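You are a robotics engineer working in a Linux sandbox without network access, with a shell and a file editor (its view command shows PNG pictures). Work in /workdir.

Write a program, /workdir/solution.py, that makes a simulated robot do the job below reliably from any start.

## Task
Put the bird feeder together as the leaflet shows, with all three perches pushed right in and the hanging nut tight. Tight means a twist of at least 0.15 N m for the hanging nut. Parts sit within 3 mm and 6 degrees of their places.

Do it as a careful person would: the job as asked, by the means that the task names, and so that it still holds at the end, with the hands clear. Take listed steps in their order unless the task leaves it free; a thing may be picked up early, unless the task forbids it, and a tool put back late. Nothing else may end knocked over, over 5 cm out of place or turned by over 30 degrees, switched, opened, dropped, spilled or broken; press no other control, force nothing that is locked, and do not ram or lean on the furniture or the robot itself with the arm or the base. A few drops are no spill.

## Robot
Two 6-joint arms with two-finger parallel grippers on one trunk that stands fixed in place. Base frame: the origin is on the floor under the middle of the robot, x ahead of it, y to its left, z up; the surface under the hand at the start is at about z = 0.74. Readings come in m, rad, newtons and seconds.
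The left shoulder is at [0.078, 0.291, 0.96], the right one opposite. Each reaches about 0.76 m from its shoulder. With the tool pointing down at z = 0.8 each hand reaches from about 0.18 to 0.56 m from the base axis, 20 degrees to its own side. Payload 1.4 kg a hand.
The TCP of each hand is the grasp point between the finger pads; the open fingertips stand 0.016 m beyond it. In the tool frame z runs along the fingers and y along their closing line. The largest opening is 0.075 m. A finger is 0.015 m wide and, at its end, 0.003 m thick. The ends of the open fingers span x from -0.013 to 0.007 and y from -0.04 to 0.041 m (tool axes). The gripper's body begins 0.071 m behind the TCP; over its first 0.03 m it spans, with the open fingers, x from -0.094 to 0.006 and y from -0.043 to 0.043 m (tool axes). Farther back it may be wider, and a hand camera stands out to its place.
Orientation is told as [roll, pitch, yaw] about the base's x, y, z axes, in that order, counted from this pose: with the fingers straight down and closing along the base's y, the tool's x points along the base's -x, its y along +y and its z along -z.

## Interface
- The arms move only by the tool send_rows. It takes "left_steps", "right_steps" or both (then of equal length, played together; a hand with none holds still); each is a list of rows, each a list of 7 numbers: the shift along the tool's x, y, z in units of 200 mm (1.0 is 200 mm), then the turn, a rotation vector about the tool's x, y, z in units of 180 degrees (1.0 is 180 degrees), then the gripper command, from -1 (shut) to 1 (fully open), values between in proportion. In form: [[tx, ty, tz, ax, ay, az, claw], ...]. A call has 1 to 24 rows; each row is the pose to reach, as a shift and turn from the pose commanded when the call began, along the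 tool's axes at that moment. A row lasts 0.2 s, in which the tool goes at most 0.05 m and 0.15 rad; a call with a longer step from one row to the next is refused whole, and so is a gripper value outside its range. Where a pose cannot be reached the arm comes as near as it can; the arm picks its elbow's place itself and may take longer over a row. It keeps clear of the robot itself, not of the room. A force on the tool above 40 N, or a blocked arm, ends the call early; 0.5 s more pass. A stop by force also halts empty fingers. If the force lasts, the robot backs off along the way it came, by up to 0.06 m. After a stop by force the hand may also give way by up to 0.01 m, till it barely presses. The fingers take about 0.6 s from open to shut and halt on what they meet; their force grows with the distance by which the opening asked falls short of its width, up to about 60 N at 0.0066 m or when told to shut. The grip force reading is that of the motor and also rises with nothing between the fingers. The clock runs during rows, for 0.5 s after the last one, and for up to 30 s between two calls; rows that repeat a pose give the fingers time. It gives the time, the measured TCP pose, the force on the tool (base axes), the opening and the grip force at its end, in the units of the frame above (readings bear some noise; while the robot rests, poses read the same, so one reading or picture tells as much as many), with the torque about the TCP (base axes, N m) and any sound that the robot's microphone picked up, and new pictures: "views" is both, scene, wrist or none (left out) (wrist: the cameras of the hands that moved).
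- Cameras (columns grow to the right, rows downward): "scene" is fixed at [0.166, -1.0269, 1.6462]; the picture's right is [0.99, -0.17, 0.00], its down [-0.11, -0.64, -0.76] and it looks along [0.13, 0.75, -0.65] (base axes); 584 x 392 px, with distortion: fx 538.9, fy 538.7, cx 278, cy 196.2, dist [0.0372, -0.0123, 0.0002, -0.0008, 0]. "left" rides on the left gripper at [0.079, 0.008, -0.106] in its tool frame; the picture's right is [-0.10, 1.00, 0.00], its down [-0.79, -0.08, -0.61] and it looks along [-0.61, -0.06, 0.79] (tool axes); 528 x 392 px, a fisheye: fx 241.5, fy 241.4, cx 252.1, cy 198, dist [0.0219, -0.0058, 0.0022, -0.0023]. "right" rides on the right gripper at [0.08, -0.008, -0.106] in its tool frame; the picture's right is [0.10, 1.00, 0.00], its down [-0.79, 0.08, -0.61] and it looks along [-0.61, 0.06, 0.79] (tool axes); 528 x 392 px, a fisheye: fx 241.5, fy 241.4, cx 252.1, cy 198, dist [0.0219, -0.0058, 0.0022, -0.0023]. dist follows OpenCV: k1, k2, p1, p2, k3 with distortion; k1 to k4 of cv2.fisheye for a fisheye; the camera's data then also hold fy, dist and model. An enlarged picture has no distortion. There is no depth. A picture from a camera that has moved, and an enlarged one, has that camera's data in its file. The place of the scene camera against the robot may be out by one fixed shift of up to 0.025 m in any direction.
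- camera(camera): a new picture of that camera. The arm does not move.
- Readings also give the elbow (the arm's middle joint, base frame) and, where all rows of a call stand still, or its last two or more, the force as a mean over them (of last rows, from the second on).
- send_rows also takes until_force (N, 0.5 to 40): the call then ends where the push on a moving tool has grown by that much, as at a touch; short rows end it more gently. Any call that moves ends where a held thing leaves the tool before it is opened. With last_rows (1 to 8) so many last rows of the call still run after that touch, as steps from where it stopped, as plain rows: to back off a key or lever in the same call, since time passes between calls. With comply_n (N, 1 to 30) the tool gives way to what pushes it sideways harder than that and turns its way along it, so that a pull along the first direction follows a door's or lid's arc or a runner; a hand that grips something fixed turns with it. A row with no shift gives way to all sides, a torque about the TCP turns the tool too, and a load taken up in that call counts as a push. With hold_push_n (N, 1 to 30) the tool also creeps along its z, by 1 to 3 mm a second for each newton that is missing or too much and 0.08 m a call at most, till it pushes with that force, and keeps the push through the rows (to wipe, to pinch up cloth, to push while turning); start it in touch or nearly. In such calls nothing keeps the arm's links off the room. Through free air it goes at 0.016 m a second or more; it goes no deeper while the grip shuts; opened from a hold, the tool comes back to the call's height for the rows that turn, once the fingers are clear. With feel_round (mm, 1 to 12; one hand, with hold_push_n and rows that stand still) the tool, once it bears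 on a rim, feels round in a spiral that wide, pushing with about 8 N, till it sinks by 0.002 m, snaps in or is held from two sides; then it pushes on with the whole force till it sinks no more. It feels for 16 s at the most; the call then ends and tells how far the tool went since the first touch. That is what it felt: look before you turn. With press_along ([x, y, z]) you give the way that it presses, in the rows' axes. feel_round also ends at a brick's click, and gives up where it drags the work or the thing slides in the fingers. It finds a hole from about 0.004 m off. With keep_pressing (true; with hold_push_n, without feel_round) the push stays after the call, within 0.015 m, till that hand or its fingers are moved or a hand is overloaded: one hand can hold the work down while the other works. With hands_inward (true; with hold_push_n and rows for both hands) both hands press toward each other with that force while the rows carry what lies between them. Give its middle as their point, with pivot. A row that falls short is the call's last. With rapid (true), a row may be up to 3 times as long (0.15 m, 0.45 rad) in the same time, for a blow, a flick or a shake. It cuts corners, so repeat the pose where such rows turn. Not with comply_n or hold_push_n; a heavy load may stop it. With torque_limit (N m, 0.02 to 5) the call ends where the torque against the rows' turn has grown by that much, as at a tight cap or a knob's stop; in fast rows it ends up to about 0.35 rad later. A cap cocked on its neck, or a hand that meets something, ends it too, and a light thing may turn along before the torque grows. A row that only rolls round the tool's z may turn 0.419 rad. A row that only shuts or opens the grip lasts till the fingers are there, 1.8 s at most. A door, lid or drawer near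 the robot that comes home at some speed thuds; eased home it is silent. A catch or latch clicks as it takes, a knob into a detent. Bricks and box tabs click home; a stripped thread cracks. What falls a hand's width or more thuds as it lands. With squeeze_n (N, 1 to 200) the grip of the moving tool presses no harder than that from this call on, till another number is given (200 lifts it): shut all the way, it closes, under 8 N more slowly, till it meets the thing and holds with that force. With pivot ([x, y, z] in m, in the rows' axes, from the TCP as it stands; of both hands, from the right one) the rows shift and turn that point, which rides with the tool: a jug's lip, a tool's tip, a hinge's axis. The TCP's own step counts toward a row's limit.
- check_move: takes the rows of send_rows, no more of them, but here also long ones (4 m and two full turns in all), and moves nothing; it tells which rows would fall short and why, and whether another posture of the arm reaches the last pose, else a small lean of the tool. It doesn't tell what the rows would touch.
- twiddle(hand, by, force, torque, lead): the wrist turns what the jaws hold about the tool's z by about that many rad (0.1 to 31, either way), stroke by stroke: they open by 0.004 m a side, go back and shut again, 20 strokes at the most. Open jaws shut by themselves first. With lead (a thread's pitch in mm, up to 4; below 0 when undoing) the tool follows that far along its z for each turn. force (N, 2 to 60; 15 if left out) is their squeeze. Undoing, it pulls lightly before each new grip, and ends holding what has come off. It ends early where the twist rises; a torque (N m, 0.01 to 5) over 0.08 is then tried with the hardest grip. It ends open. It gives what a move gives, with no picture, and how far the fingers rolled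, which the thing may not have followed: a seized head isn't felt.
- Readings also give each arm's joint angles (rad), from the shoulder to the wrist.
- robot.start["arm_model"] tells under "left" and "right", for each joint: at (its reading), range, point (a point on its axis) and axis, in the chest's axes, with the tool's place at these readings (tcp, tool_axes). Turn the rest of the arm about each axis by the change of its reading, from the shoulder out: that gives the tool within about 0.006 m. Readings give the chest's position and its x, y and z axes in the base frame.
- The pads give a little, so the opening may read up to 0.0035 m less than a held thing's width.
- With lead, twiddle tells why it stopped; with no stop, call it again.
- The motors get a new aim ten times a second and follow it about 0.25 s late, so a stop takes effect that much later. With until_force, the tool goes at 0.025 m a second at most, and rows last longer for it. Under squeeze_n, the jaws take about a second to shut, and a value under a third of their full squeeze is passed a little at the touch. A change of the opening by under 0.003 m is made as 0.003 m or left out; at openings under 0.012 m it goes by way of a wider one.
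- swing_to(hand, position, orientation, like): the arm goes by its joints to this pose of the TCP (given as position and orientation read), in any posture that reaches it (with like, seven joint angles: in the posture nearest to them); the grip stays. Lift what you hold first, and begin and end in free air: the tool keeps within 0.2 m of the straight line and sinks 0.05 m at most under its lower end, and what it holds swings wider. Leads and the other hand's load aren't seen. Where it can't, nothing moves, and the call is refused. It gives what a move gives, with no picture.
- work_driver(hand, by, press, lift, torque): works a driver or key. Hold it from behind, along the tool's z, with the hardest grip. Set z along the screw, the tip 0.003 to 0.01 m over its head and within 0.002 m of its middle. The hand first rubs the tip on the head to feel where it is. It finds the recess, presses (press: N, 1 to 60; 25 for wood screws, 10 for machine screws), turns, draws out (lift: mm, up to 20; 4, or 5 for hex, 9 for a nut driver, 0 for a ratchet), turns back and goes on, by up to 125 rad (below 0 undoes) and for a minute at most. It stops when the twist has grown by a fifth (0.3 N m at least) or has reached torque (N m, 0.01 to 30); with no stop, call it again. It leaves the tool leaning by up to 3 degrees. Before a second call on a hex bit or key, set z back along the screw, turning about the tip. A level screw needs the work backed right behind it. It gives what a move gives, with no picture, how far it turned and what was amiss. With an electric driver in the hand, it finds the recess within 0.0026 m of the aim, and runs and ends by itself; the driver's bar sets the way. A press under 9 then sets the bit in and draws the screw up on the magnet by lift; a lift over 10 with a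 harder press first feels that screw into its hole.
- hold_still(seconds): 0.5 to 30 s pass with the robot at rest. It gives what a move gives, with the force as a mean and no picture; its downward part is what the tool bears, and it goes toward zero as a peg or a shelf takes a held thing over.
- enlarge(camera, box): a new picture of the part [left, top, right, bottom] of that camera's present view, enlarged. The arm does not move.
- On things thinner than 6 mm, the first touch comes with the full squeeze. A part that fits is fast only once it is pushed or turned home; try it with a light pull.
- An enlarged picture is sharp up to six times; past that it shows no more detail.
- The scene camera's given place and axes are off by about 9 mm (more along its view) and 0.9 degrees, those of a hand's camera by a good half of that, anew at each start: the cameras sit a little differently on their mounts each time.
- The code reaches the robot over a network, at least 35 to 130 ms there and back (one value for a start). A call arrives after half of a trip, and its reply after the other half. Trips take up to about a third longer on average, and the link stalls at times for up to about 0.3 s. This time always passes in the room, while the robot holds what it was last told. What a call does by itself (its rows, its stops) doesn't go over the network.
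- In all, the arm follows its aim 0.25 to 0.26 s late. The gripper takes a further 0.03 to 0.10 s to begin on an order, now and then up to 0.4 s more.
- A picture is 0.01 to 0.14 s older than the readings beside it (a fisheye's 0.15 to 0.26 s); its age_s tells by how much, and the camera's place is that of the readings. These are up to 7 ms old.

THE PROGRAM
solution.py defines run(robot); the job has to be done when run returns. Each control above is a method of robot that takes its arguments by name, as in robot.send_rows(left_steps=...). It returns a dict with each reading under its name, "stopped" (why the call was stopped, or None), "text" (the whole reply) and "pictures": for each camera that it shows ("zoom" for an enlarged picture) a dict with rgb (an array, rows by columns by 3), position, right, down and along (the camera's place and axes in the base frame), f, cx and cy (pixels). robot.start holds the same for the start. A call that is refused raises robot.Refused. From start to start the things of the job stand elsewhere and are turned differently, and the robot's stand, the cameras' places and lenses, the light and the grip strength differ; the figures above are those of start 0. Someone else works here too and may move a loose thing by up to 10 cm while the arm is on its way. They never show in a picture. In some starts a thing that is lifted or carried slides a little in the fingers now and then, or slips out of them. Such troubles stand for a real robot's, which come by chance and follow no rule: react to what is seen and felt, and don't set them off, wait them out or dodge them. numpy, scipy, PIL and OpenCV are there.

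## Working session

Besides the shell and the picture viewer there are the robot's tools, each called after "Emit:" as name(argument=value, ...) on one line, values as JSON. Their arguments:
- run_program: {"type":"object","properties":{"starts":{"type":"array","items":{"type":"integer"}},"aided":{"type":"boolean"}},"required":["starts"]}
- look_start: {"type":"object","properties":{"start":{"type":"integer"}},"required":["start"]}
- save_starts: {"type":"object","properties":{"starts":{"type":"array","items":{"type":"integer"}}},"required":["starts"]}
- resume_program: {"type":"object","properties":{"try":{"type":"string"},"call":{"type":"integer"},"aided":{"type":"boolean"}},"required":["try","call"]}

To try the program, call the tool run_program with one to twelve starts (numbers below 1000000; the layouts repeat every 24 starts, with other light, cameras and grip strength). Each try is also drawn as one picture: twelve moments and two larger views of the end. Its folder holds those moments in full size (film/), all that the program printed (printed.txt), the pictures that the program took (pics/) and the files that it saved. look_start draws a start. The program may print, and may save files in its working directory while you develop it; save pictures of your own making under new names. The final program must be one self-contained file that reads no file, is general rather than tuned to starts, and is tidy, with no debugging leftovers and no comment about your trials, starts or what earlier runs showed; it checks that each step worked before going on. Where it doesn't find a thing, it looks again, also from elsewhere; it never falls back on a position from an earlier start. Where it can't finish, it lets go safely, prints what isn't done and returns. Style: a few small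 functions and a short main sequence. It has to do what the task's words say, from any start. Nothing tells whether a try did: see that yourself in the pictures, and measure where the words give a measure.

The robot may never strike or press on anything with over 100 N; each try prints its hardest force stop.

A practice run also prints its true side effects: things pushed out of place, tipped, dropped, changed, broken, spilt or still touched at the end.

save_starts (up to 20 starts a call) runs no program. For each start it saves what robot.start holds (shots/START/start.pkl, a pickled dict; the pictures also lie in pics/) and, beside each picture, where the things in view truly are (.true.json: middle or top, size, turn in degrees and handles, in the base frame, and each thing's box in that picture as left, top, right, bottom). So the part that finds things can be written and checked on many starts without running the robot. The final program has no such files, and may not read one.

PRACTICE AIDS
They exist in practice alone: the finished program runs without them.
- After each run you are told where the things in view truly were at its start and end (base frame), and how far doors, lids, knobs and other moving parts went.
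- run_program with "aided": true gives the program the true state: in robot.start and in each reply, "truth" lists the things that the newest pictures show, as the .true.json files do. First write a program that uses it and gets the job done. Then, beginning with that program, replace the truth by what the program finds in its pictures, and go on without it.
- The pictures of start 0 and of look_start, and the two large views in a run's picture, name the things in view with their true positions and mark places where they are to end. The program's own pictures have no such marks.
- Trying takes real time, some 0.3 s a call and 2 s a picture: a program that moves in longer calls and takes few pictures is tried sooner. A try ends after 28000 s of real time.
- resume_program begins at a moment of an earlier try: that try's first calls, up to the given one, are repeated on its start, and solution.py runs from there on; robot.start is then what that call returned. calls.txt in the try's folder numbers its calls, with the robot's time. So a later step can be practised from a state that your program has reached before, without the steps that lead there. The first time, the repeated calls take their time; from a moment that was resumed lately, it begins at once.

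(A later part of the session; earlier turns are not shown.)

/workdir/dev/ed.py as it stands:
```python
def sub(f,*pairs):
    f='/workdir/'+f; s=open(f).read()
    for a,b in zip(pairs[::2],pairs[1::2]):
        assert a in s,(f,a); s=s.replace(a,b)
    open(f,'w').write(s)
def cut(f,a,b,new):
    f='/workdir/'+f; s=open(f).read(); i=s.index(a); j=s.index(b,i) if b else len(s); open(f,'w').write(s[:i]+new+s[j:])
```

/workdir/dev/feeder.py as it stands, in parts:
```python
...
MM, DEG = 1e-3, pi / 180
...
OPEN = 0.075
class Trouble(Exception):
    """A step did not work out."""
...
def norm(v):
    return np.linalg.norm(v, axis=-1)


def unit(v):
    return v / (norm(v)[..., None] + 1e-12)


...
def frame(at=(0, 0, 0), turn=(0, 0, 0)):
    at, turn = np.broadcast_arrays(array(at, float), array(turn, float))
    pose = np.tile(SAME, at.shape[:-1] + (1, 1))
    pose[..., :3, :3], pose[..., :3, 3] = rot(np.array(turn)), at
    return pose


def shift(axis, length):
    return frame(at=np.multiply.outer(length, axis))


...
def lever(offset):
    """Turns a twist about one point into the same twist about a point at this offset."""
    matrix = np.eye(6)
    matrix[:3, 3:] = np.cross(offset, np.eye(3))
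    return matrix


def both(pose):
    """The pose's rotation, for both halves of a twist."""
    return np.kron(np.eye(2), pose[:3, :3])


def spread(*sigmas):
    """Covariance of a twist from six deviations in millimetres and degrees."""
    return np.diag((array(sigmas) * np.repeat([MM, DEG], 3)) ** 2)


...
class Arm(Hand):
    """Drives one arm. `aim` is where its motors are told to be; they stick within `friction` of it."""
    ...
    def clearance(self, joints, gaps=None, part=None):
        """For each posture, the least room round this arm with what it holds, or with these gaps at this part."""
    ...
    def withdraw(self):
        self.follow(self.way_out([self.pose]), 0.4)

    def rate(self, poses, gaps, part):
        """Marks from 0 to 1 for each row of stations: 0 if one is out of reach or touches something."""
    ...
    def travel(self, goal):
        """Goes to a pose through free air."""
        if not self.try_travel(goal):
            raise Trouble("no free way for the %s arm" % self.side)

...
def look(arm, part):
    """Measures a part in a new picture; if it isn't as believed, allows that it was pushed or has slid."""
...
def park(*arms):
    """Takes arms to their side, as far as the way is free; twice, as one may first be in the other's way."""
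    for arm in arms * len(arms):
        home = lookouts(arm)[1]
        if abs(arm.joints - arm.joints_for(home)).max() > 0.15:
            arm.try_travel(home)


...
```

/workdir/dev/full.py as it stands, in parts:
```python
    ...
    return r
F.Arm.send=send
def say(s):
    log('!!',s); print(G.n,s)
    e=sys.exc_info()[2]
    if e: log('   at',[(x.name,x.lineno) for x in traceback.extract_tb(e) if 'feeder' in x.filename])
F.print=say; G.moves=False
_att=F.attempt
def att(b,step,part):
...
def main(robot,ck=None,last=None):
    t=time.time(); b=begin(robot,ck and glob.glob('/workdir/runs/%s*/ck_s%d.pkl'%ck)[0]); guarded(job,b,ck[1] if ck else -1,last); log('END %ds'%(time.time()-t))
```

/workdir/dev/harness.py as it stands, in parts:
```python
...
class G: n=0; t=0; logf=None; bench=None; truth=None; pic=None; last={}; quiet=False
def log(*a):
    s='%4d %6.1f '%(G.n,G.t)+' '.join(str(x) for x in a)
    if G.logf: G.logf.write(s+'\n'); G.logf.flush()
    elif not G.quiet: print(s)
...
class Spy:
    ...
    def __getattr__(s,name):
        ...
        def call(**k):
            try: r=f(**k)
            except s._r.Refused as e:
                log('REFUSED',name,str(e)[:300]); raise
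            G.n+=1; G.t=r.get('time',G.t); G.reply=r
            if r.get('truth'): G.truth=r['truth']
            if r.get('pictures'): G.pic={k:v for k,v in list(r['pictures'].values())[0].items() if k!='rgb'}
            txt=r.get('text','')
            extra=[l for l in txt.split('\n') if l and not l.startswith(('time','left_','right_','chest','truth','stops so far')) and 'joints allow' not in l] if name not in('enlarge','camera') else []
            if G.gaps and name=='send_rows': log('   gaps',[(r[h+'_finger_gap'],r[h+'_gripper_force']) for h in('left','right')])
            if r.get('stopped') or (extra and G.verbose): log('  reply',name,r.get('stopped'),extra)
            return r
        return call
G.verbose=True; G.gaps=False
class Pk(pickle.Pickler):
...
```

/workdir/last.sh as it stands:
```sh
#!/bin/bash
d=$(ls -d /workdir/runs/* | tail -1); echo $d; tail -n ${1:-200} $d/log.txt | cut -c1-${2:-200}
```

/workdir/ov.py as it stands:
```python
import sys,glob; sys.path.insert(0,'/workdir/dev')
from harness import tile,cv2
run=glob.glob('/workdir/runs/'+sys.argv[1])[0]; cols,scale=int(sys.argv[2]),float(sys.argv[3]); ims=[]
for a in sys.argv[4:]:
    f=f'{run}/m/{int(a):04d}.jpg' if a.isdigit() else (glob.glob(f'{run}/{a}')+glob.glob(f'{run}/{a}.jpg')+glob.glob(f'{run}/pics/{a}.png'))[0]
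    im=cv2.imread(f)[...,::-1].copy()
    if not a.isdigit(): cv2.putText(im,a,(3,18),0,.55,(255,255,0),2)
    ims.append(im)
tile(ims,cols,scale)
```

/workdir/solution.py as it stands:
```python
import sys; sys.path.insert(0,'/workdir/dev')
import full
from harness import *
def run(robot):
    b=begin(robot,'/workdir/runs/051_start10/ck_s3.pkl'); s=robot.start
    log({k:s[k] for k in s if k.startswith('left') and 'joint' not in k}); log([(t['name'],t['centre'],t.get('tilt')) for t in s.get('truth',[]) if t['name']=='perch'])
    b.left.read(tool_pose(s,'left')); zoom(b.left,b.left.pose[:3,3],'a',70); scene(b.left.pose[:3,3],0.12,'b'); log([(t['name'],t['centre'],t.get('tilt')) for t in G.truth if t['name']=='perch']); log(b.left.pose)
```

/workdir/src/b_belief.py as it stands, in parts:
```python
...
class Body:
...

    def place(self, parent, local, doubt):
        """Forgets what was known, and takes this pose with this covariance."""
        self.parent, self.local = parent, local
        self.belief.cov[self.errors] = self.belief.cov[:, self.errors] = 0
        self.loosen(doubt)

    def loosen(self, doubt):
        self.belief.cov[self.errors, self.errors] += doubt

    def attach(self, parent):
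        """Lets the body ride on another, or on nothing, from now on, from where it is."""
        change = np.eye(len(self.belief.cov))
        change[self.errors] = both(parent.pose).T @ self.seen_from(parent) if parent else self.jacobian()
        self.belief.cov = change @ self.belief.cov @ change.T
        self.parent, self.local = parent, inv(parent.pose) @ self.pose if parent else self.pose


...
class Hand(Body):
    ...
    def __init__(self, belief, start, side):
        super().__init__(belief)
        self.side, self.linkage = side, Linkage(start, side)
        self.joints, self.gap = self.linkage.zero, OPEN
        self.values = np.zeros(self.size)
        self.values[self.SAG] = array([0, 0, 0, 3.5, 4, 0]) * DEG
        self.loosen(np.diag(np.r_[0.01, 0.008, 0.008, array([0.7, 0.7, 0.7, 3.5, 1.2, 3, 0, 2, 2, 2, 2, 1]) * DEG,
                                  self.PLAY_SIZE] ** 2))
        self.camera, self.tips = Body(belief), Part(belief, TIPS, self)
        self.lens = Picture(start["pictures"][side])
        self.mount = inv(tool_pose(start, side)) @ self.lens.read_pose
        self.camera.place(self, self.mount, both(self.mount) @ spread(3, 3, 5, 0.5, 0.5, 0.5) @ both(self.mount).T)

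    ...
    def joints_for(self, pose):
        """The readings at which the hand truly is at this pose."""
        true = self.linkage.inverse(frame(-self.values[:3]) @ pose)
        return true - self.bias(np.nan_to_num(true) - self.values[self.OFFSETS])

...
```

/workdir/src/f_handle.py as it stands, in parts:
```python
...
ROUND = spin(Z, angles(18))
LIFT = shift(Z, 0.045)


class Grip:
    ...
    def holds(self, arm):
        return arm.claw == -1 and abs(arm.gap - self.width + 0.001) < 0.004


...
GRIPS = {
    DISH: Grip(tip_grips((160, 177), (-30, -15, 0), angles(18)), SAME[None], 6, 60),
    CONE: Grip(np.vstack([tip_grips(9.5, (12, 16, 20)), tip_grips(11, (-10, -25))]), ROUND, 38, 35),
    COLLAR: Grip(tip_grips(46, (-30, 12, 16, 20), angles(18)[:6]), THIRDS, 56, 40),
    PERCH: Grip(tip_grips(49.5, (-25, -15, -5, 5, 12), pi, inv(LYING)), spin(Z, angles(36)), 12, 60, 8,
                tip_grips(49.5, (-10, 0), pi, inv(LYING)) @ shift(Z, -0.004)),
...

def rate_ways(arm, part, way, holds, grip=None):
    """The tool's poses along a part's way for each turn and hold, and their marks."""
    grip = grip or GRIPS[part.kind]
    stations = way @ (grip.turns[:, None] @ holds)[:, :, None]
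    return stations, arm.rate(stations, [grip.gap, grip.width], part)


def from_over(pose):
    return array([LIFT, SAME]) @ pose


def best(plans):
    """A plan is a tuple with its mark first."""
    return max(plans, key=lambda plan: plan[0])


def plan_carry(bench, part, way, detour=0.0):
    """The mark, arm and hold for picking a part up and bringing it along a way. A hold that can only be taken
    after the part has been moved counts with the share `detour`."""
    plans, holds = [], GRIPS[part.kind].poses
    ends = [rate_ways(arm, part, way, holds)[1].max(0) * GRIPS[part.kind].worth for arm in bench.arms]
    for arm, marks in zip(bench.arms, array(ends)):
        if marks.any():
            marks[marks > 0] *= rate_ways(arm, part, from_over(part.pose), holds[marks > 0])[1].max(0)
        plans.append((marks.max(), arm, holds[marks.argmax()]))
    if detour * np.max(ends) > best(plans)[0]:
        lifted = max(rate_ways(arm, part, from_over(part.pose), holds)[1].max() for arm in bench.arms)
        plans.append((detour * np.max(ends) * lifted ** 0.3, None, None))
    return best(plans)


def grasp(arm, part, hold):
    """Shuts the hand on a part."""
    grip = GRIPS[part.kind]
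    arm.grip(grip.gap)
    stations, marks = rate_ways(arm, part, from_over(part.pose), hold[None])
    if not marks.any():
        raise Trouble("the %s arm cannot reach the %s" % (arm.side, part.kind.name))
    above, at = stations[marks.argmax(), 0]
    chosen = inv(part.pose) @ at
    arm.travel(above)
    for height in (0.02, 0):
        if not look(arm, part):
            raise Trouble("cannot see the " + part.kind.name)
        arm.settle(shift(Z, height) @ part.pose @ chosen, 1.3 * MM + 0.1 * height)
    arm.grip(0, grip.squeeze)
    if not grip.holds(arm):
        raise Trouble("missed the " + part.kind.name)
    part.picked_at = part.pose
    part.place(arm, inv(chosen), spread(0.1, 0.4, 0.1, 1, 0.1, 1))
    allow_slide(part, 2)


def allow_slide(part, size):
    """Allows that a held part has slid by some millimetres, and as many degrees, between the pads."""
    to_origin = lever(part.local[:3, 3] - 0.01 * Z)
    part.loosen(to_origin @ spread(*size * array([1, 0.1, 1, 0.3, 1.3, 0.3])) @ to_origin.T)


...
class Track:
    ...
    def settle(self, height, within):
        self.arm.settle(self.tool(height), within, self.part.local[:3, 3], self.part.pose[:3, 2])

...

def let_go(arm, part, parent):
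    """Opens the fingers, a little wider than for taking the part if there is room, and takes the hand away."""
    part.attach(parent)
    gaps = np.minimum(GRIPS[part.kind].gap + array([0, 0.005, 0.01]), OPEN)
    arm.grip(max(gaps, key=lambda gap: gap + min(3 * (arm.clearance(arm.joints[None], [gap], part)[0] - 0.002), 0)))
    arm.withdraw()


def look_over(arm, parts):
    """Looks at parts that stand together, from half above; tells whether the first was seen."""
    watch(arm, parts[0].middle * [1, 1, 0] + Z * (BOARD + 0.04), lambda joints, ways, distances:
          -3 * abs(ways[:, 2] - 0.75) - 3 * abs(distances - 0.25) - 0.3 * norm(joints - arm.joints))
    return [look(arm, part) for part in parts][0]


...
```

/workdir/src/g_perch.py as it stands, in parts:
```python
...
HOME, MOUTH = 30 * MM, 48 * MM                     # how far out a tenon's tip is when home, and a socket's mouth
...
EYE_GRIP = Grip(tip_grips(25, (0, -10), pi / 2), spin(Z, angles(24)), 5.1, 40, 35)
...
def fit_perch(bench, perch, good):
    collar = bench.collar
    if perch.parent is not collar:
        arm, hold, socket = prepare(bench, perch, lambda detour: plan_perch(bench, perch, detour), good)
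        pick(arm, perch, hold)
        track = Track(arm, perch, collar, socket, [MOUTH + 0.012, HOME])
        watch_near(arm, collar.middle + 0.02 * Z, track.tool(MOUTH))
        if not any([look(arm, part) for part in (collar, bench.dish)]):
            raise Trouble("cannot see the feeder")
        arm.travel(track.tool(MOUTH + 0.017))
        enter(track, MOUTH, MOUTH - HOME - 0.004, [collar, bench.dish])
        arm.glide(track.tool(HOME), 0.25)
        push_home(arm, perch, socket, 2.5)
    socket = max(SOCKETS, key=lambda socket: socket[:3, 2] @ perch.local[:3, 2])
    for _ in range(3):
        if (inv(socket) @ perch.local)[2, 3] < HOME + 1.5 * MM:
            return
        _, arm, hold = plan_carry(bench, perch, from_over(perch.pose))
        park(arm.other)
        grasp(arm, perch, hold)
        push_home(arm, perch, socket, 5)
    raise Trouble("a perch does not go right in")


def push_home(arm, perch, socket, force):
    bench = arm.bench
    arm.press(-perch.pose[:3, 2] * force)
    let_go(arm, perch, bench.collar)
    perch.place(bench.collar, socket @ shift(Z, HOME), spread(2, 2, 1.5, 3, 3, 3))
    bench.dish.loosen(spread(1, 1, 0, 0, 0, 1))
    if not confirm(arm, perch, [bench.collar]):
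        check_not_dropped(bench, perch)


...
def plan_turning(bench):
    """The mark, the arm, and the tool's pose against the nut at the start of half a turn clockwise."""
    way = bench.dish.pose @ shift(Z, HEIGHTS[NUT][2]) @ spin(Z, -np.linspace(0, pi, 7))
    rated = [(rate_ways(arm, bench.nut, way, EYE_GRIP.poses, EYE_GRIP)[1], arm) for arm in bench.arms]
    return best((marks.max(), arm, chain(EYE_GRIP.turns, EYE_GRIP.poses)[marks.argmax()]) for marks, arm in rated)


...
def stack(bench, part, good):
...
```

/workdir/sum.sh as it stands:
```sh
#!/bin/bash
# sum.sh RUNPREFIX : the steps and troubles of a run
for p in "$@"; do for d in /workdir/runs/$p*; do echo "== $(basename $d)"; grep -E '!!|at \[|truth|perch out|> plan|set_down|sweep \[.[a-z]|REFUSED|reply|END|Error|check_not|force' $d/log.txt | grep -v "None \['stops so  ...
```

```bash
cd /workdir && ./last.sh 12 430; python3 ov.py '053*' 2 1 a b
```

```text
/workdir/runs/053_start10
 191    0.0 resumed /workdir/runs/051_start10/ck_s3.pkl
 191    0.0 {'left_position': [0.3117, -0.2028, 0.7862], 'left_orientation': [-0.365, -0.199, 0.096], 'left_force': [-1.2, 4.1, 9.1], 'left_mean force': [-1.45, 4.2, 8.81], 'left_wrist_torque': [0.08, 0.04, -0.03], 'left_finger_gap': 0.0, 'left_gripper_force': 39.3, 'left_elbow': [0.183, 0.0881, 1.0981]}
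 191    0.0 [('perch', [0.325, -0.213, 0.763], 90), ('perch', [0.325, -0.272, 0.763], 90), ('perch', [0.352, -0.052, 0.785], 94)]
 194    0.0 [('perch', [0.325, -0.213, 0.763], 90), ('perch', [0.325, -0.272, 0.763], 90), ('perch', [0.352, -0.052, 0.785], 94)]
 194    0.0 [[-0.97  0.    0.25  0.31]
 [-0.09  0.94 -0.34 -0.21]
 [-0.24 -0.35 -0.91  0.79]
 [ 0.    0.    0.    1.  ]]
```

View /workdir/pics/m.png

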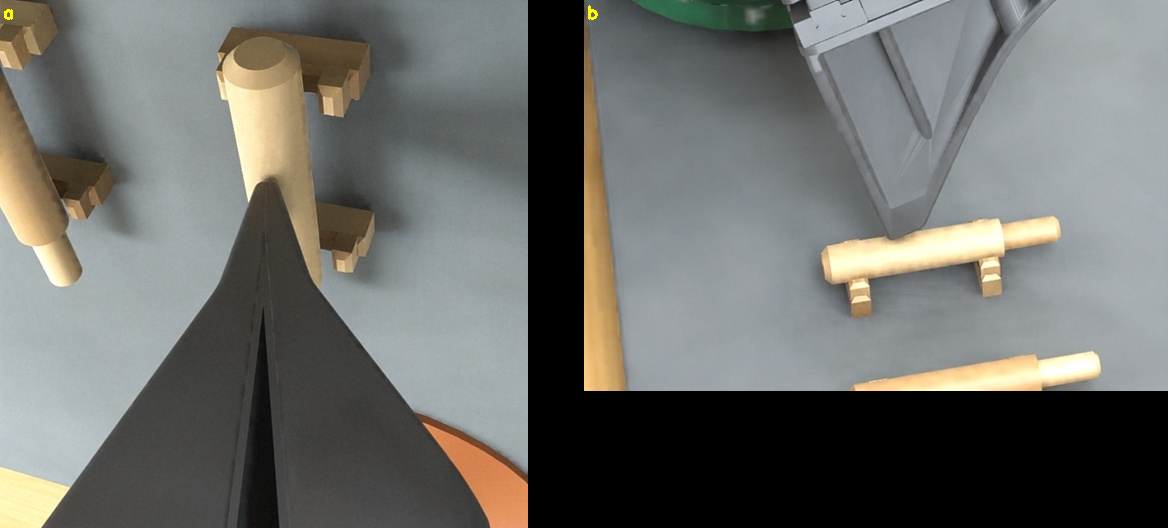

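```bash
cd /workdir && cat dev/ed.py dev/fake.py | cut -c1-260 && cat build.py
```

```text
def sub(f,*pairs):
    f='/workdir/'+f; s=open(f).read()
    for a,b in zip(pairs[::2],pairs[1::2]):
        assert a in s,(f,a); s=s.replace(a,b)
    open(f,'w').write(s)
def cut(f,a,b,new):
    f='/workdir/'+f; s=open(f).read(); i=s.index(a); j=s.index(b,i) if b else len(s); open(f,'w').write(s[:i]+new+s[j:])
"a kinematic stand-in: perfect perception, for the planning"
import sys; sys.path.insert(0,'/workdir/dev')
from harness import *
class Fake:
    class Refused(Exception): pass
    def __init__(s,n):
        s.start=pickle.load(open(f'/workdir/shots/{n}/start.pkl','rb')); s.T={h:tool_pose(s.start,h) for h in('left','right')}; s.r=dict(s.start,stopped=None,text='',pictures={}); s.n=0; s.turns=0
    def send_rows(s,**k):
        for h in s.T:
            if h+'_steps' in k:
                R=array(k[h+'_steps']); P=frame(R[:,:3]*.2,R[:,3:6]*pi); d=twist_between(np.r_[SAME[None],P[:-1]],P)
                assert len(R)<=24 and norm(d[:,:3]).max()<.05 and norm(d[:,3:]).max()<.15,(len(R),d)
                arm=getattr(G.bench,h); s.T[h]=s.T[h]@P[-1]
                s.r[h+'_position']=s.T[h][:3,3]; s.r[h+'_orientation']=Rotation.from_matrix(s.T[h][:3,:3]@FINGERS_DOWN[:3,:3]).as_euler('xyz')
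                if R[-1,6]>-1: s.r[h+'_finger_gap']=(R[-1,6]+1)/2*.075
                elif 'squeeze_n' in k:
                    near=[p for p in G.bench.parts if p.known and G.bench.distance(apply(arm.pose,Z[None]*.01),[q for q in G.bench.parts if q is not p],False)[0]<.002]
                    p=min(near,key=lambda p:p.kind.radius,default=None)
                    s.r[h+'_finger_gap']=0 if p is None else .005 if p.kind is NUT and p.parent is G.bench.dish else GRIPS[p.kind].width
                s.turns+='torque_limit' in k; s.r[h+'_wrist_torque']=[0,0,.4*('torque_limit' in k and s.turns>4)]
        return s.r
def truths(n):
    T={}
    for f in sorted(glob.glob(f'/workdir/shots/{n}/pics/*.true.json')):
        d=json.load(open(f)); d=d if isinstance(d,list) else d.get('things',d)
        for t in d: T.setdefault(t['name'].split()[-1],{})[tuple(t['centre'])]=t.get('yaw',0)
    return T
def setup(n,seed=0):
    G.n=0; b=G.bench=Bench(Spy(Fake(n))); T=truths(n); dice=np.random.default_rng(n+100*seed); perch=sorted(T['perch'],key=lambda c:-c[1])
    for a in b.arms:
        a.friction=np.full(6,1e-9); a.values[a.OFFSETS]=dice.normal(0,1,6)*array([.5,.5,.5,3,1,2.5])*DEG; a.read(tool_pose(b.robot.start,a.side))
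    for p in b.parts:
        c=perch[b.perches.index(p)] if p.kind is PERCH else list(T[p.kind.name])[0]; yaw=T[p.kind.name][c]*DEG
        p.rest(c[0],c[1],{PERCH:pi,NUT:yaw-pi/2}.get(p.kind,yaw),1)
    b.board=array([perch[0][0]+.069,perch[0][1]+.172])+np.outer((-.5,.5),BOARD_SIZE); b.floor=BOARD
    b.cradles=[(p.pose@shift(X,.009),.011,z*MM,(z+6)*MM) for p in b.perches for z in (20,60.5)]
    b.belief.cov*=1e-2; return b
notes=[]
def wrapf(name,fmt):
    f=getattr(F,name)
    def g(*a,**k):
        t=time.time(); r=f(*a,**k); s=fmt(a,r,time.time()-t)
        if s: notes.append(s)
        return r
    setattr(F,name,g)
wrapf('set_down',lambda a,r,t:'[%s>%.2f,%.2f]'%(a[1].kind.name[:4],*a[2][:2,3]))
wrapf('prepare',lambda a,r,t:'%s:%s%.2f%s'%(a[1].kind.name[:3],r[0].side[0].upper(),a[2](0)[0],'(%ds)'%t if t>20 else ''))
F.look=lambda arm,part:True; F.print=lambda s:notes.append('!!'+s); G.moves=False; G.quiet=True
def job(n,seed=0):
    b=setup(n,seed); notes.clear(); t=time.time()
    for step,part in F.steps(b):
        for good in (.15,.3):
            try:
                F.free_hands(b); notes.extend(['turn:%.2f'%F.plan_turning(b)[0]] if step is F.tighten else []); dump(b,f'/tmp/fk_{n}.pkl'); getattr(F,step.__name__)(b,part,good); break
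            except Trouble as e: notes.append('!!%s(%s)'%(e,traceback.extract_tb(e.__traceback__)[-3:][0].name))
        else: break
    else:
        try: F.free_hands(b)
        except Trouble as e: notes.append('!!end %s'%e)
    print(n,' '.join(notes),'| %d calls %ds'%(G.n,time.time()-t),flush=True)
if __name__=='__main__':
    for n in sys.argv[1:]: job(int(n)%24,int(n)//24)
import sys,glob
src=''.join(open(f).read() for f in sorted(glob.glob('/workdir/src/[a-y]_*.py')))
open('/workdir/dev/feeder.py','w').write(src)
if 'final' in sys.argv: open('/workdir/solution.py','w').write(src)
```

```bash
cd /workdir && cat > /tmp/e.py <<'E'
import sys; sys.path.insert(0,'dev')
from ed import *
sub('src/b_belief.py',
'''    def place(self, parent, local, doubt):
        """Forgets what was known, and takes this pose with this covariance."""
        self.parent, self.local = parent, local
        self.belief.cov[self.errors] = self.belief.cov[:, self.errors] = 0
        self.loosen(doubt)

    def loosen(self, doubt):
        self.belief.cov[self.errors, self.errors] += doubt
''','''    def place(self, parent, local, doubt, pivot=None):
        """Forgets what was known, and takes this pose with this covariance."""
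        self.parent, self.local = parent, local
        self.belief.cov[self.errors] = self.belief.cov[:, self.errors] = 0
        self.loosen(doubt, pivot)

    def loosen(self, doubt, pivot=None):
        """Adds a covariance, which may be given about a pivot: a pose in the parent's frame."""
        change = np.eye(self.size) if pivot is None else lever(self.local[:3, 3] - pivot[:3, 3]) @ both(pivot)
        self.belief.cov[self.errors, self.errors] += change @ doubt @ change.T
''',
"self.camera.place(self, self.mount, both(self.mount) @ spread(3, 3, 5, 0.5, 0.5, 0.5) @ both(self.mount).T)",
"self.camera.place(self, self.mount, spread(3, 3, 5, 0.5, 0.5, 0.5), self.mount)")
cut('src/f_handle.py','def rate_ways(','def best(','''def rate_ways(arm, part, way, holds, grip=None):
    """The marks for bringing a part along a way, for each turn and hold."""
    grip = grip or GRIPS[part.kind]
    return arm.rate(way @ (grip.turns[:, None] @ holds)[:, :, None], [grip.gap, grip.width], part)


def approach(tools, length):
    """These poses of the tool, drawn back as steeply as the pads allow."""
    across = tools[..., :3, 1]
    return frame(unit(Z - across * across[..., 2:]) * length) @ tools


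def rate_grasps(arm, part, holds):
    """The marks for taking a part where it is, for each turn and hold."""
    grip = GRIPS[part.kind]
    tools = part.pose @ grip.turns[:, None] @ holds
    return arm.rate(np.stack([approach(tools, 0.045), tools], 2), [grip.gap, grip.width], part)


def from_over(pose):
    return shift(Z, array([0.045, 0])) @ pose


''')
cut('src/f_handle.py','def grasp(','def allow_slide','''def open_for(arm, part, joints):
    """Opens the fingers round a part, a little wider than they need if there is room in this posture."""
    gaps = np.minimum(GRIPS[part.kind].gap + array([0, 0.005, 0.01]), OPEN)
    arm.grip(max(gaps, key=lambda gap: gap + min(3 * (arm.clearance(joints[None], [gap], part)[0] - 0.002), 0)))


def grasp(arm, part, hold):
    """Shuts the hand on a part."""
    grip, marks = GRIPS[part.kind], rate_grasps(arm, part, hold[None])
    if not marks.any():
        raise Trouble("the %s arm cannot reach the %s" % (arm.side, part.kind.name))
    hold = grip.turns[marks.argmax()] @ hold
    open_for(arm, part, arm.joints_for(part.pose @ hold))
    arm.travel(approach(part.pose @ hold, 0.045))
    for length in (0.02, 0):
        if not look(arm, part):
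            raise Trouble("cannot see the " + part.kind.name)
        arm.settle(approach(part.pose @ hold, length), 1.3 * MM + 0.1 * length)
    arm.grip(0, grip.squeeze)
    if not grip.holds(arm):
        raise Trouble("missed the " + part.kind.name)
    part.picked_at = part.pose
    part.place(arm, inv(hold), spread(0.1, 0.4, 0.1, 1, 0.1, 1))
    allow_slide(part, 2)


''')
cut('src/f_handle.py','def let_go(','def look_over','''def let_go(arm, part, parent):
    part.attach(parent)
    open_for(arm, part, arm.joints)
    arm.withdraw()


''')
sub('src/f_handle.py',"LIFT = shift(Z, 0.045)\n","",
'''    to_origin = lever(part.local[:3, 3] - 0.01 * Z)
    part.loosen(to_origin @ spread(*size * array([1, 0.1, 1, 0.3, 1.3, 0.3])) @ to_origin.T)
''','''    part.loosen(spread(*size * array([1, 0.1, 1, 0.3, 1.3, 0.3])), shift(Z, 0.01))
''',
"rate_ways(arm, part, way, holds)[1].max(0)","rate_ways(arm, part, way, holds).max(0)",
"rate_ways(arm, part, from_over(part.pose), holds[marks > 0])[1].max(0)","rate_grasps(arm, part, holds[marks > 0]).max(0)",
"rate_ways(arm, part, from_over(part.pose), holds)[1].max()","rate_grasps(arm, part, holds).max()")
sub('src/g_perch.py',"EYE_GRIP.poses, EYE_GRIP)[1], arm)","EYE_GRIP.poses, EYE_GRIP), arm)",
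"perch.place(bench.collar, socket @ shift(Z, HOME), spread(2, 2, 1.5, 3, 3, 3))",
"perch.place(bench.collar, socket @ shift(Z, HOME), spread(0.4, 0.4, 2, 3, 3, 0.1), socket @ shift(Z, MOUTH - 0.004))",
'''    for _ in range(3):
        if (inv(socket) @ perch.local)[2, 3] < HOME + 1.5 * MM:
            return
        _, arm, hold = plan_carry(bench, perch, from_over(perch.pose))
        park(arm.other)
        grasp(arm, perch, hold)
        push_home(arm, perch, socket, 5)
    raise Trouble("a perch does not go right in")
''','''    if standing_out(perch) > 1.5 * MM:
        _, arm, hold = plan_carry(bench, perch, from_over(perch.pose))
        park(arm.other)
        grasp(arm, perch, hold)
        push_home(arm, perch, socket, 6)
        if standing_out(perch) > 2.5 * MM:
            raise Trouble("a perch does not go right in")


def standing_out(perch):
    return norm(perch.local[:2, 3]) - HOME
''',"push_home(arm, perch, socket, 2.5)","push_home(arm, perch, socket, 4)")
sub('dev/harness.py',"            try: r=f(**k)\n","            t0=time.time()\n            try: r=f(**k)\n",
"            G.n+=1;","            c=G.cost.setdefault(name,[0,0]); c[0]+=1; c[1]+=round(time.time()-t0,1)\n            G.n+=1;","G.verbose=True;","G.cost={}; G.verbose=True;")
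sub('dev/full.py',"log('END %ds'%(time.time()-t))","log('END %ds'%(time.time()-t),{k:(v[0],int(v[1])) for k,v in G.cost.items()},'cpu %d'%time.process_time())",
"F.Arm.send=send\n","""F.Arm.send=send
_grip=F.Arm.grip
def grip(self,gap,*a):
    _grip(self,gap,*a)
    if a: log('   grip',self.side[0],self.gap,G.reply[self.side+'_force'])
F.Arm.grip=grip
""")
E
python3 /tmp/e.py && python3 build.py && cat > solution.py <<'E'
import sys; sys.path.insert(0,'/workdir/dev')
import full
def run(robot): full.main(robot,('051',3))
E
time python3 dev/fake.py 10 2>&1 | tail -5
```

```text
10 con:L0.42 col:L0.58 per:R0.34 per:L0.18 [dish>0.29,-0.10] per:R0.34 tub:L1.00 roo:R0.75 nut:R0.37 turn:0.83 | 217 calls 23s
real	0m24.312s
user	0m20.380s
sys	0m5.159s
```

Emit:
resume_program(try="051_start10", call=191, aided=true)

```text
start 10: the program ran to its end; ended at 1738 s after 936 calls; force stops 0; side effects: none; picture: runs/054_start10/film.png
truly, at the start (base frame, m): feeder dish middle [0.296, -0.017, 0.84], turned -62.0 degrees; seed cone middle [0.309, 0.268, 0.762], turned -158.0 degrees; port collar middle [0.485, 0.246, 0.778], turned -96.0 degrees; perch middle [0.325, -0.212, 0.763], turned -90.0 degrees; perch middle [0.325, -0.272, 0.763], turned -90.0 degrees; perch middle [0.325, -0.332, 0.763], turned -90.0 degrees; seed tube middle [0.472, 0.077, 0.791], turned 94.0 degrees; feeder roof middle [0.468, -0.202, 0.765], turned -17.0 degrees; hanging nut middle [0.437, -0.437, 0.758], turned 173.0 degrees; bird feeder parts board middle [0.395, -0.042, 0.751], turned -90.0 degrees
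truly, at the end (base frame, m): feeder dish middle [0.4, 0.189, 0.84], turned -168.0 degrees; seed cone middle [0.4, 0.189, 0.776], turned 38.0 degrees; port collar middle [0.408, 0.186, 0.792], turned 73.0 degrees; perch middle [0.465, 0.167, 0.784], turned 73.0 degrees; perch middle [0.385, 0.256, 0.784], turned -166.0 degrees; perch middle [0.349, 0.143, 0.784], turned -50.0 degrees; seed tube middle [0.399, 0.189, 0.855], turned -44.0 degrees; feeder roof middle [0.399, 0.188, 0.905], turned -174.0 degrees; hanging nut middle [0.4, 0.189, 0.943], turned -101.0 degrees; bird feeder parts board middle [0.395, -0.042, 0.751], turned -90.0 degrees
404 trouble with the perch: a perch does not go right in
422 trouble with the perch: a perch does not go right in
754 trouble with the nut: the nut does not get tight
874 trouble with the nut: the nut does not get tight
997 trouble with the nut: the nut does not get tight
1109 trouble with the nut: the nut does not get tight
```

```bash
cd /workdir && N=70 W=190 ./sum.sh 054
```

```text
== 054_start10
201  > plan perch left 0.43 0s
266  truth [('dish', 0, 0, 0), ('cone', 1, 13, 0), ('coll', 7, 13, 0), ('perc', 66, 26, 94), ('perc', 68, 26, 94)]
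266  perch out [np.float64(0.4), np.float64(1.0)]
284  > set_down left dish [0.39 0.19]
295  > plan perch right 0.51 96s
404  !! trouble with the perch: a perch does not go right in
404  at [('attempt', 1660), ('fit_perch', 1508)]
422  !! trouble with the perch: a perch does not go right in
422  at [('attempt', 1660), ('fit_perch', 1508)]
440  truth [('dish', 0, 0, 0), ('cone', 0, 13, 0), ('coll', 8, 13, 0), ('perc', 67, 25, 94), ('perc', 69, 26, 94), ('perc', 68, 26, 94)]
440  perch out [np.float64(0.4), np.float64(0.9), np.float64(2.1)]
445  > plan tube left 1.00 0s
489  truth [('dish', 0, 0, 0), ('cone', 0, 13, 0), ('coll', 8, 13, 0), ('perc', 67, 25, 94), ('perc', 69, 26, 94), ('perc', 68, 26, 94), ('tube', 0, 63, 0)]
494  > plan roof left 0.69 0s
539  truth [('dish', 0, 0, 0), ('cone', 0, 13, 0), ('coll', 9, 13, 0), ('perc', 67, 25, 94), ('perc', 69, 26, 94), ('perc', 69, 26, 94), ('tube', 0, 63, 0), ('roof', 0, 139, 0)]
542  > plan nut right 0.42 0s
595  truth [('dish', 0, 0, 0), ('cone', 0, 13, 0), ('coll', 9, 13, 0), ('perc', 68, 25, 94), ('perc', 69, 26, 94), ('perc', 69, 26, 94), ('tube', 0, 63, 0), ('roof', 0, 139, 0), ('nut', 0, 1
609  force l [0.9, 2.2, 2.9] [-0.16 0.23 0.05]
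617  force l [-0.3, 0.7, 6.2] [-0.02 -0.01 0.08]
618  force l [-0.2, -0.4, 3.1] [ 0.1 -0.06 0.04]
629  force l [0.6, -1.6, 6.3] [0.11 0.01 0.06]
630  force l [0.1, -0.6, 2.6] [0.07 0.05 0.02]
637  force l [0.9, -1.0, 5.4] [ 0.18 -0.12 0.08]
638  force l [-0.8, 0.0, 3.1] [-0.02 -0.13 0.06]
645  force l [-1.0, -1.5, 1.1] [ 0.31 -0.04 0.03]
646  force l [-0.6, -0.1, -0.6] [ 0.05 -0.11 0. ]
652  force l [1.3, -2.1, 6.2] [ 0.07 -0.09 0.06]
653  force l [-0.8, -0.4, 4.5] [ 0.12 -0.16 0.02]
660  force l [0.7, -1.6, 4.3] [0.31 0.05 0.06]
661  force l [0.3, -0.5, 1.1] [0.01 0.06 0.02]
669  force l [0.0, -1.0, 5.0] [ 0.28 -0.09 0.02]
670  force l [-0.7, -0.2, 4.7] [ 0.02 -0.16 0.08]
677  force l [-0.6, -1.9, 3.7] [0.26 0.01 0.05]
678  force l [-0.7, 0.5, 0.8] [0.02 0.03 0.02]
686  force l [0.0, -1.2, 4.7] [ 0.01 -0.04 0.08]
687  force l [-1.1, 1.0, 0.7] [-0.16 0.15 0.02]
694  force l [-0.8, -1.9, 4.6] [ 0.16 -0.03 0.02]
695  force l [-1.2, -0.4, 1.2] [-0.11 0.01 0.05]
702  force l [-0.4, -0.1, 4.7] [-0.21 -0.13 0.06]
703  force l [-0.6, 1.3, 2.0] [-0.24 0.16 0.05]
710  force l [-1.2, -1.6, 2.9] [ 0.26 -0.03 0.05]
711  reply send_rows stopped in row 5 (left hand): the torque grew by the amount asked; the commanded pose is now the measured one ['stopped in row 5 (left hand): the torque grew by the amou
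711  force l [1.4, 0.3, -0.2] [-0.04 0.02 -0.07]
718  reply send_rows stopped in row 3 (left hand): the torque grew by the amount asked; the commanded pose is now the measured one ['stopped in row 3 (left hand): the torque grew by the amou
718  force l [0.6, -0.3, 0.5] [ 0.08 0.06 -0.19]
723  reply send_rows stopped in row 3 (left hand): the torque grew by the amount asked; the commanded pose is now the measured one ['stopped in row 3 (left hand): the torque grew by the amou
723  force l [0.4, -0.3, 0.1] [-0.11 0.07 -0.02]
731  reply send_rows stopped in row 3 (left hand): the torque grew by the amount asked; the commanded pose is now the measured one ['stopped in row 3 (left hand): the torque grew by the amou
731  force l [1.3, 0.6, 0.4] [-0.07 0.07 -0.05]
737  reply send_rows stopped in row 3 (left hand): the torque grew by the amount asked; the commanded pose is now the measured one ['stopped in row 3 (left hand): the torque grew by the amou
737  force l [1.4, -0.1, 0.3] [-0.13 0.09 -0.11]
743  reply send_rows stopped in row 3 (left hand): the torque grew by the amount asked; the commanded pose is now the measured one ['stopped in row 3 (left hand): the torque grew by the amou
743  force l [0.4, -0.2, -0.3] [-0.11 0.09 -0.12]
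748  reply send_rows stopped in row 3 (left hand): the torque grew by the amount asked; the commanded pose is now the measured one ['stopped in row 3 (left hand): the torque grew by the amou
748  force l [0.5, 0.0, 0.4] [-0.07 0.08 -0.14]
753  reply send_rows stopped in row 3 (left hand): the torque grew by the amount asked; the commanded pose is now the measured one ['stopped in row 3 (left hand): the torque grew by the amou
753  force l [1.4, -0.7, -0.4] [ 0.03 0.17 -0.08]
754  !! trouble with the nut: the nut does not get tight
754  at [('attempt', 1660), ('tighten', 1633)]
767  reply send_rows stopped in row 4 (left hand): the torque grew by the amount asked; the commanded pose is now the measured one ['stopped in row 4 (left hand): the torque grew by the amou
767  force l [0.9, -0.5, 0.6] [ 0.07 0.09 -0.07]
773  reply send_rows stopped in row 3 (left hand): the torque grew by the amount asked; the commanded pose is now the measured one ['stopped in row 3 (left hand): the torque grew by the amou
773  force l [0.7, -0.6, 1.6] [-0.05 0.06 -0.09]
778  reply send_rows stopped in row 3 (left hand): the torque grew by the amount asked; the commanded pose is now the measured one ['stopped in row 3 (left hand): the torque grew by the amou
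778  force l [1.6, -0.5, 0.1] [-0.05 0.06 -0.09]
783  reply send_rows stopped in row 3 (left hand): the torque grew by the amount asked; the commanded pose is now the measured one ['stopped in row 3 (left hand): the torque grew by the amou
783  force l [0.7, -0.1, -0.4] [-0.07 0.05 -0.05]
788  reply send_rows stopped in row 3 (left hand): the torque grew by the amount asked; the commanded pose is now the measured one ['stopped in row 3 (left hand): the torque grew by the amou
788  force l [0.5, -0.6, 0.0] [-0.04 0.01 -0.08]
793  reply send_rows stopped in row 3 (left hand): the torque grew by the amount asked; the commanded pose is now the measured one ['stopped in row 3 (left hand): the torque grew by the amou
```

```bash
cd /workdir && tail -3 runs/054_start10/log.txt | cut -c1-300; awk '$1>=201 && $1<=440' runs/054_start10/log.txt | grep -v 'sweep \[\]' | cut -c1-130 | awk '{$2=""; print}' | head -120
```

```text
1126 1734.5    truth [('dish', 0, 0, 0), ('cone', 0, 13, 0), ('coll', 9, 13, 0), ('perc', 69, 25, 94), ('perc', 69, 26, 94), ('perc', 69, 26, 94), ('tube', 1, 63, 0), ('roof', 1, 139, 0), ('nut', 0, 172, 0)]
1127 1737.7 MARK end call 1127
1127 1737.7 END 2976s {'send_rows': (686, 2583), 'enlarge': (244, 255), 'camera': (6, 5)} cpu 139
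201  see R nut ok agree 0.81 chi 1.7 size 77 [-0.2 -0.2 -0.3 0.1 -0.4 -0.3] 0.3s
201  > plan perch left 0.43 0s
201  > grasp left perch
204  see L perch ok agree 0.94 chi 9.8 size 200 [-2.3 -2.7 1.7 -0.2 0.6 0. ] 0.3s
207  see L perch ok agree 0.94 chi 1.1 size 200 [-0.3 -0.4 -0.1 -0.1 0.3 -0.1] 0.2s
211  grip l 0.0106 [0.3, -0.6, 2.2]
214  see L perch ok agree 0.91 chi 0.6 size 200 [-0.5 -0.6 -0.1 0. 0.1 -0.6] 0.4s
217  see L collar ok agree 0.80 chi 4.6 size 200 [ 0.7 0.5 0.4 -0.2 0.3 -0. ] 0.8s
218  see L dish ok agree 0.82 chi 0.7 size 92 [ 0.2 0. 0.1 -0. -0. -0. ] 0.3s
219  > enter
221  see L perch ok agree 0.93 chi 0.6 size 200 [-0.1 0.6 0.4 0.2 -0. -0.2] 0.2s
222  see L collar ok agree 0.80 chi 3.3 size 200 [-1.3 -0.6 0.4 -0.1 0.1 -0.1] 0.7s
223  see L dish ok agree 0.67 chi 0.8 size 200 [-0. -0.8 -0.1 -0.1 0. 0. ] 0.5s
231  see L perch ok agree 0.94 chi 0.3 size 200 [ 0. 0.3 0.7 -0.5 0. -0. ] 0.3s
232  see L collar ok agree 0.66 chi 1.3 size 200 [ 1.1 -0.2 0.6 -0.1 -0. 0.1] 0.6s
233  see L dish ok agree 0.82 chi 1.8 size 200 [ 0.2 0.6 -0.1 -0. 0.1 0.2] 0.3s
234  > watch_across
237  see R collar ok agree 0.74 chi 7.5 size 200 [-1.1 1.9 2.5 0.3 -0.2 0.3] 0.9s
238  see R dish ok agree 0.85 chi 3.1 size 190 [ 0.1 0.5 0.1 0.1 -0.1 -0.1] 0.5s
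239  see R perch ok agree 0.86 chi 1.8 size 161 [ 0.8 -1.1 0.3 0.1 -0. -0. ] 0.3s
246  > push_home 4
247  > let_go
249  > confirm
250  see L collar ok agree 0.87 chi 3.0 size 200 [ 1. -1.4 0.6 -0.1 0.1 -0.5] 0.7s
251  see L perch ok agree 0.96 chi 2.9 size 200 [-0. 2.2 1.5 -3. 0.1 -1.2] 0.2s
253  > grasp left perch
256  see L perch ok agree 0.98 chi 1.0 size 200 [ 0.5 0.5 0.7 -0.2 -0. 0. ] 0.2s
258  see L perch ok agree 0.98 chi 1.0 size 200 [-0.2 0.5 0. -0.2 0.1 -0. ] 0.3s
260  grip l 0.0105 [-0.2, -1.0, 1.5]
260  > push_home 6
261  > let_go
263  > confirm
264  see L collar ok agree 0.85 chi 5.9 size 200 [-2.2 -2.8 0.2 -0.2 0.2 -0.4] 0.8s
265  see L perch ok agree 0.97 chi 3.7 size 200 [ 0.1 1.8 1.8 -3.5 0.2 -1.1] 0.3s
266  truth [('dish', 0, 0, 0), ('cone', 1, 13, 0), ('coll', 7, 13, 0), ('perc', 66, 26, 94), ('perc', 68, 26, 94)]
266  perch out [np.float64(0.4), np.float64(1.0)]
266  MARK s4 call 266
268  see R dish ok agree 0.74 chi 0.8 size 108 [ 1. -1.3 -0.6 -0.1 -0.1 -0. ] 0.5s
269  see R roof ok agree 0.95 chi 2.2 size 176 [ 0.4 -0.7 -0.9 -0.1 0.1 -0.1] 0.2s
270  see L tube ok agree 0.86 chi 4.6 size 80 [ 0.7 2.2 -2.4 0.2 0.1 0.2] 0.3s
271  see R perch ok agree 0.95 chi 0.3 size 130 [ 0.1 -0.1 -0.1 0. 0. 0.1] 0.2s
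272  see R nut ok agree 0.84 chi 1.1 size 76 [-0.2 0.1 -0.2 0.1 -0.3 -0.2] 0.4s
272  > grasp left dish
275  see L dish ok agree 0.84 chi 4.2 size 200 [-1.4 -1. 1.2 -0.2 0.2 0. ] 0.5s
277  see L dish ok agree 0.84 chi 1.1 size 200 [-0.6 0.3 0.4 -0. 0.1 0.1] 0.5s
279  grip l 0.0056 [0.9, -0.5, 2.5]
284  see L dish ok agree 0.91 chi 1.9 size 200 [ 1. 1.4 0.7 -0.4 -0.1 0.4] 0.6s
284  > set_down left dish [0.39 0.19]
286  see L dish ok agree 0.94 chi 0.4 size 200 [-0. 0.2 0.5 -0.3 -0.1 0.2] 0.5s
289  > let_go
293  see L collar ok agree 0.82 chi 4.8 size 153 [ 0.2 2.4 -2.2 0.3 0.2 -0.2] 0.7s
294  see L dish ok agree 0.84 chi 8.9 size 200 [-0.8 -0.1 0.3 -0.1 0.1 0. ] 0.5s
295  > plan perch right 0.51 96s
295  > grasp right perch
298  see R perch ok agree 0.93 chi 3.4 size 200 [-0.3 1.4 -1.3 -0.1 0. 0. ] 0.2s
300  see R perch ok agree 0.89 chi 3.8 size 200 [-0.1 -1.3 -0.3 -0.2 0. -0.2] 0.2s
302  grip r 0.0105 [0.1, 1.5, 2.4]
304  see R perch ok agree 0.92 chi 0.6 size 200 [ 1.6 0.2 0.4 0. -0.4 0.2] 0.2s
307  see R collar ok agree 0.77 chi 3.0 size 175 [-1.7 1.3 0. 0.1 0.3 0.4] 0.8s
308  see R dish ok agree 0.81 chi 1.5 size 99 [-0.4 -0.1 -0. 0. 0. -0. ] 0.5s
309  > enter
315  see R perch ok agree 0.93 chi 0.3 size 200 [-0.1 -0.5 0.5 -0. 0. 0.1] 0.3s
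316  see R collar ok agree 0.80 chi 6.3 size 200 [ 2.2 -1.4 -0.1 -0. -0.1 -0.2] 0.6s
317  see R dish ok agree 0.75 chi 1.3 size 200 [-0.3 -0.9 0.1 -0. 0. 0. ] 0.4s
327  see R perch ok agree 0.87 chi 5.5 size 200 [-0.1 -0.3 2.8 3.1 -0.4 -0. ] 0.2s
328  see R collar ok agree 0.67 chi 1.3 size 200 [ 1.1 -0.3 1. 0.1 -0. 0.4] 0.6s
329  see R dish ok agree 0.75 chi 1.5 size 200 [-0.4 -0.9 0.1 0. 0.1 0.2] 0.4s
330  > watch_across
332  see L collar ok agree 0.74 chi 2.1 size 198 [-2. -0.4 -0.4 0.1 0.2 -0.2] 0.5s
333  see L dish ok agree 0.73 chi 5.9 size 200 [-0.7 -0.7 0.7 -0.1 -0.1 -0.1] 0.5s
334  see L perch ok agree 0.76 chi 3.4 size 169 [ 0.6 0.3 0.3 0.3 -0.1 0.1] 0.2s
347  see R perch ok agree 0.93 chi 0.7 size 200 [-0.1 -0.1 1. 1. -0.1 0. ] 0.3s
348  see R collar ok agree 0.66 chi 1.0 size 200 [ 1.3 -0.2 0.6 0.1 -0.1 0.3] 0.7s
349  see R dish ok agree 0.81 chi 0.3 size 200 [-0.1 -0.5 0.1 0. 0. 0. ] 0.5s
350  see L perch ok agree 0.83 chi 1.8 size 169 [-0.5 0.5 -0.5 0.2 0.1 -0.1] 0.3s
351  see L collar ok agree 0.72 chi 0.5 size 200 [ 0.2 0.3 -0.2 0.1 -0. -0.2] 0.8s
352  see L dish ok agree 0.71 chi 4.3 size 200 [-0.7 -0.6 0.5 -0.1 -0.1 -0.1] 0.5s
367  see R perch ok agree 0.93 chi 0.1 size 200 [-0.1 -0.2 0.5 0.2 -0. 0. ] 0.3s
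368  see R collar ok agree 0.69 chi 0.5 size 200 [ 0.5 0.5 0.8 0.1 -0.1 0.2] 0.7s
369  see R dish ok agree 0.78 chi 0.8 size 200 [-0.3 -0.4 0. 0. 0.1 0.1] 0.4s
370  see L perch ok agree 0.84 chi 1.0 size 169 [ 0.4 0.6 -0.4 0. -0. 0.1] 0.2s
371  see L collar ok agree 0.80 chi 0.6 size 200 [ 0.4 0.4 -0.3 0. -0.1 -0.1] 0.8s
372  see L dish ok agree 0.72 chi 4.0 size 200 [-0.8 -0.6 0.5 -0.1 -0.1 -0.1] 0.5s
373  > watch_across
375  see L collar ok agree 0.78 chi 1.1 size 200 [ 0.1 -0.3 -0. 0. -0.1 -0. ] 0.7s
376  see L dish ok agree 0.73 chi 4.2 size 200 [-0.9 -0.6 0.6 -0.1 -0.1 -0.1] 0.5s
377  see L perch ok agree 0.84 chi 12.6 size 175 [ 0.5 0.1 0.7 0. -0.1 0.1] 0.3s
386  > push_home 4
387  > let_go
389  > confirm
390  see R collar ok agree 0.79 chi 5.8 size 200 [-2.2 2.8 0.2 0. 0.2 -0.3] 0.8s
391  see R perch ok agree 0.98 chi 5.3 size 200 [-0.6 -3.9 1.1 4. -0.6 -0.5] 0.3s
392  > grasp right perch
395  see R perch ok agree 0.95 chi 6.0 size 200 [ 1.8 -2.3 0.1 -0. -0.1 -0.4] 0.3s
397  see R perch ok agree 0.97 chi 4.3 size 200 [ 0.1 -1.2 -0.9 -0.1 0.1 -0.1] 0.3s
399  grip r 0.0105 [-0.9, -0.1, 2.3]
399  > push_home 6
400  > let_go
402  > confirm
403  see R collar ok agree 0.82 chi 3.8 size 200 [-2. 2.2 0.1 0.1 0.2 0.4] 0.6s
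404  see R perch ok agree 0.94 chi 5.6 size 200 [-0.4 -4.2 1.3 3.9 -0.5 -0.5] 0.3s
404  !! trouble with the perch: a perch does not go right in
404  at [('attempt', 1660), ('fit_perch', 1508)]
406  see L dish ok agree 0.89 chi 1.7 size 200 [-0. 1.5 -0.7 0.2 -0. -0.1] 0.5s
407  see R roof ok agree 0.93 chi 3.0 size 174 [ 1. -2.1 -1.1 -0.2 0.1 -0.2] 0.2s
408  see L tube ok agree 0.83 chi 3.5 size 80 [ 0.1 1.2 -0.9 0.1 0.1 0.1] 0.3s
409  see R nut ok agree 0.86 chi 1.0 size 75 [-0.4 -0.2 0. 0.1 -0.2 -0.2] 0.4s
409  > grasp right perch
412  see R perch ok agree 0.98 chi 0.7 size 200 [-0.9 0.1 -0.5 -0.1 0.1 0.1] 0.3s
414  see R perch ok agree 0.96 chi 14.5 size 200 [ 1.7 -1.3 -0.5 0.1 -0.1 -0.2] 0.3s
417  grip r 0.0106 [-0.4, 0.2, 2.8]
417  > push_home 6
418  > let_go
420  > confirm
421  see R collar ok agree 0.82 chi 1.9 size 200 [-1.1 1.8 -0. 0.1 0.1 0.2] 0.9s
422  see R perch ok agree 0.99 chi 4.7 size 200 [-0.5 -3.7 1.2 3.7 -0.5 0.1] 0.3s
422  !! trouble with the perch: a perch does not go right in
422  at [('attempt', 1660), ('fit_perch', 1508)]
424  see L dish ok agree 0.89 chi 1.5 size 200 [ 0.4 -0.8 0.1 -0. -0. -0.1] 0.4s
425  see R roof ok agree 0.92 chi 2.6 size 175 [ 0.9 -1.8 -1.2 -0.3 0.1 -0.1] 0.2s
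```

```bash
cd /workdir && for d in runs/0[2-5]*; do n=$(wc -l < $d/calls.txt); echo "$(basename $d) calls $n: $(grep -oE 'hold_push_n=[0-9a-z]+|press\([^)]*\)|until_force=[0-9a-z]+|def [a-z_]+' $d/solution.py | tr '\n' ' ' | cut -c1-150)"; done; grep -il 'sound\|click' runs/*/log.txt runs/*/printed.txt | head; python3 ov.py '052*' 3 0.8 z2 z5 z7
```

```text
020_start9 calls 88: def go def run 
021_start9 calls 92: def go def run 
022_start9 calls 138: def go def run 
023_start9 calls 134: def go def run 
024_start9 calls 151: def go def run 
025_start9 calls 155: def go def run 
026_start9 calls 202: def go def run 
027_start9 calls 175: def go def run 
028_start9 calls 228: def go def f def run 
029_start9 calls 168: def go def run 
030_start9 calls 168: def go def run 
031_start9 calls 194: def go def run 
032_start9 calls 217: def go def st def run 
033_start9 calls 213: def go def st def run 
034_start9 calls 205: def go def press press(f,f) press(1,1) press(-1.5,1) press(1,1) def run 
035_start9 calls 206: def go def press press(f,f) press(f,f) press(1,1) press(-1.5,1) press(-3,1) press(1,1) def run 
036_start9 calls 223: def truth def go def press press(f,f) def run 
037_start9 calls 288: def truth def go def press press(f,f) def run 
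038_start9 calls 239: def truth def go def press press(f,f) press(-2,1) press(-4,1) def run 
039_start9 calls 285: def truth def go def press press(f,f) press(-2,1) press(-4,1) def run 
040_start9 calls 300: def truth def go def run 
041_start9 calls 295: def truth def go def run 
042_start9 calls 229: def go def run 
043_start9 calls 448: def go def run 
044_start9 calls 448: def go def run 
045_start9 calls 506: def go def run 
046_start9 calls 533: def truth def go def run 
047_start9 calls 541: def truth def go def run 
048_start9 calls 693: def truth def go def tool def run 
049_start9 calls 743: def truth def go def tool def run 
050_start10 calls 657: def run 
051_start10 calls 435: def run 
052_start10 calls 471: def tr def send def job def run 
053_start10 calls 213: def run 
054_start10 calls 1127: def run 
```

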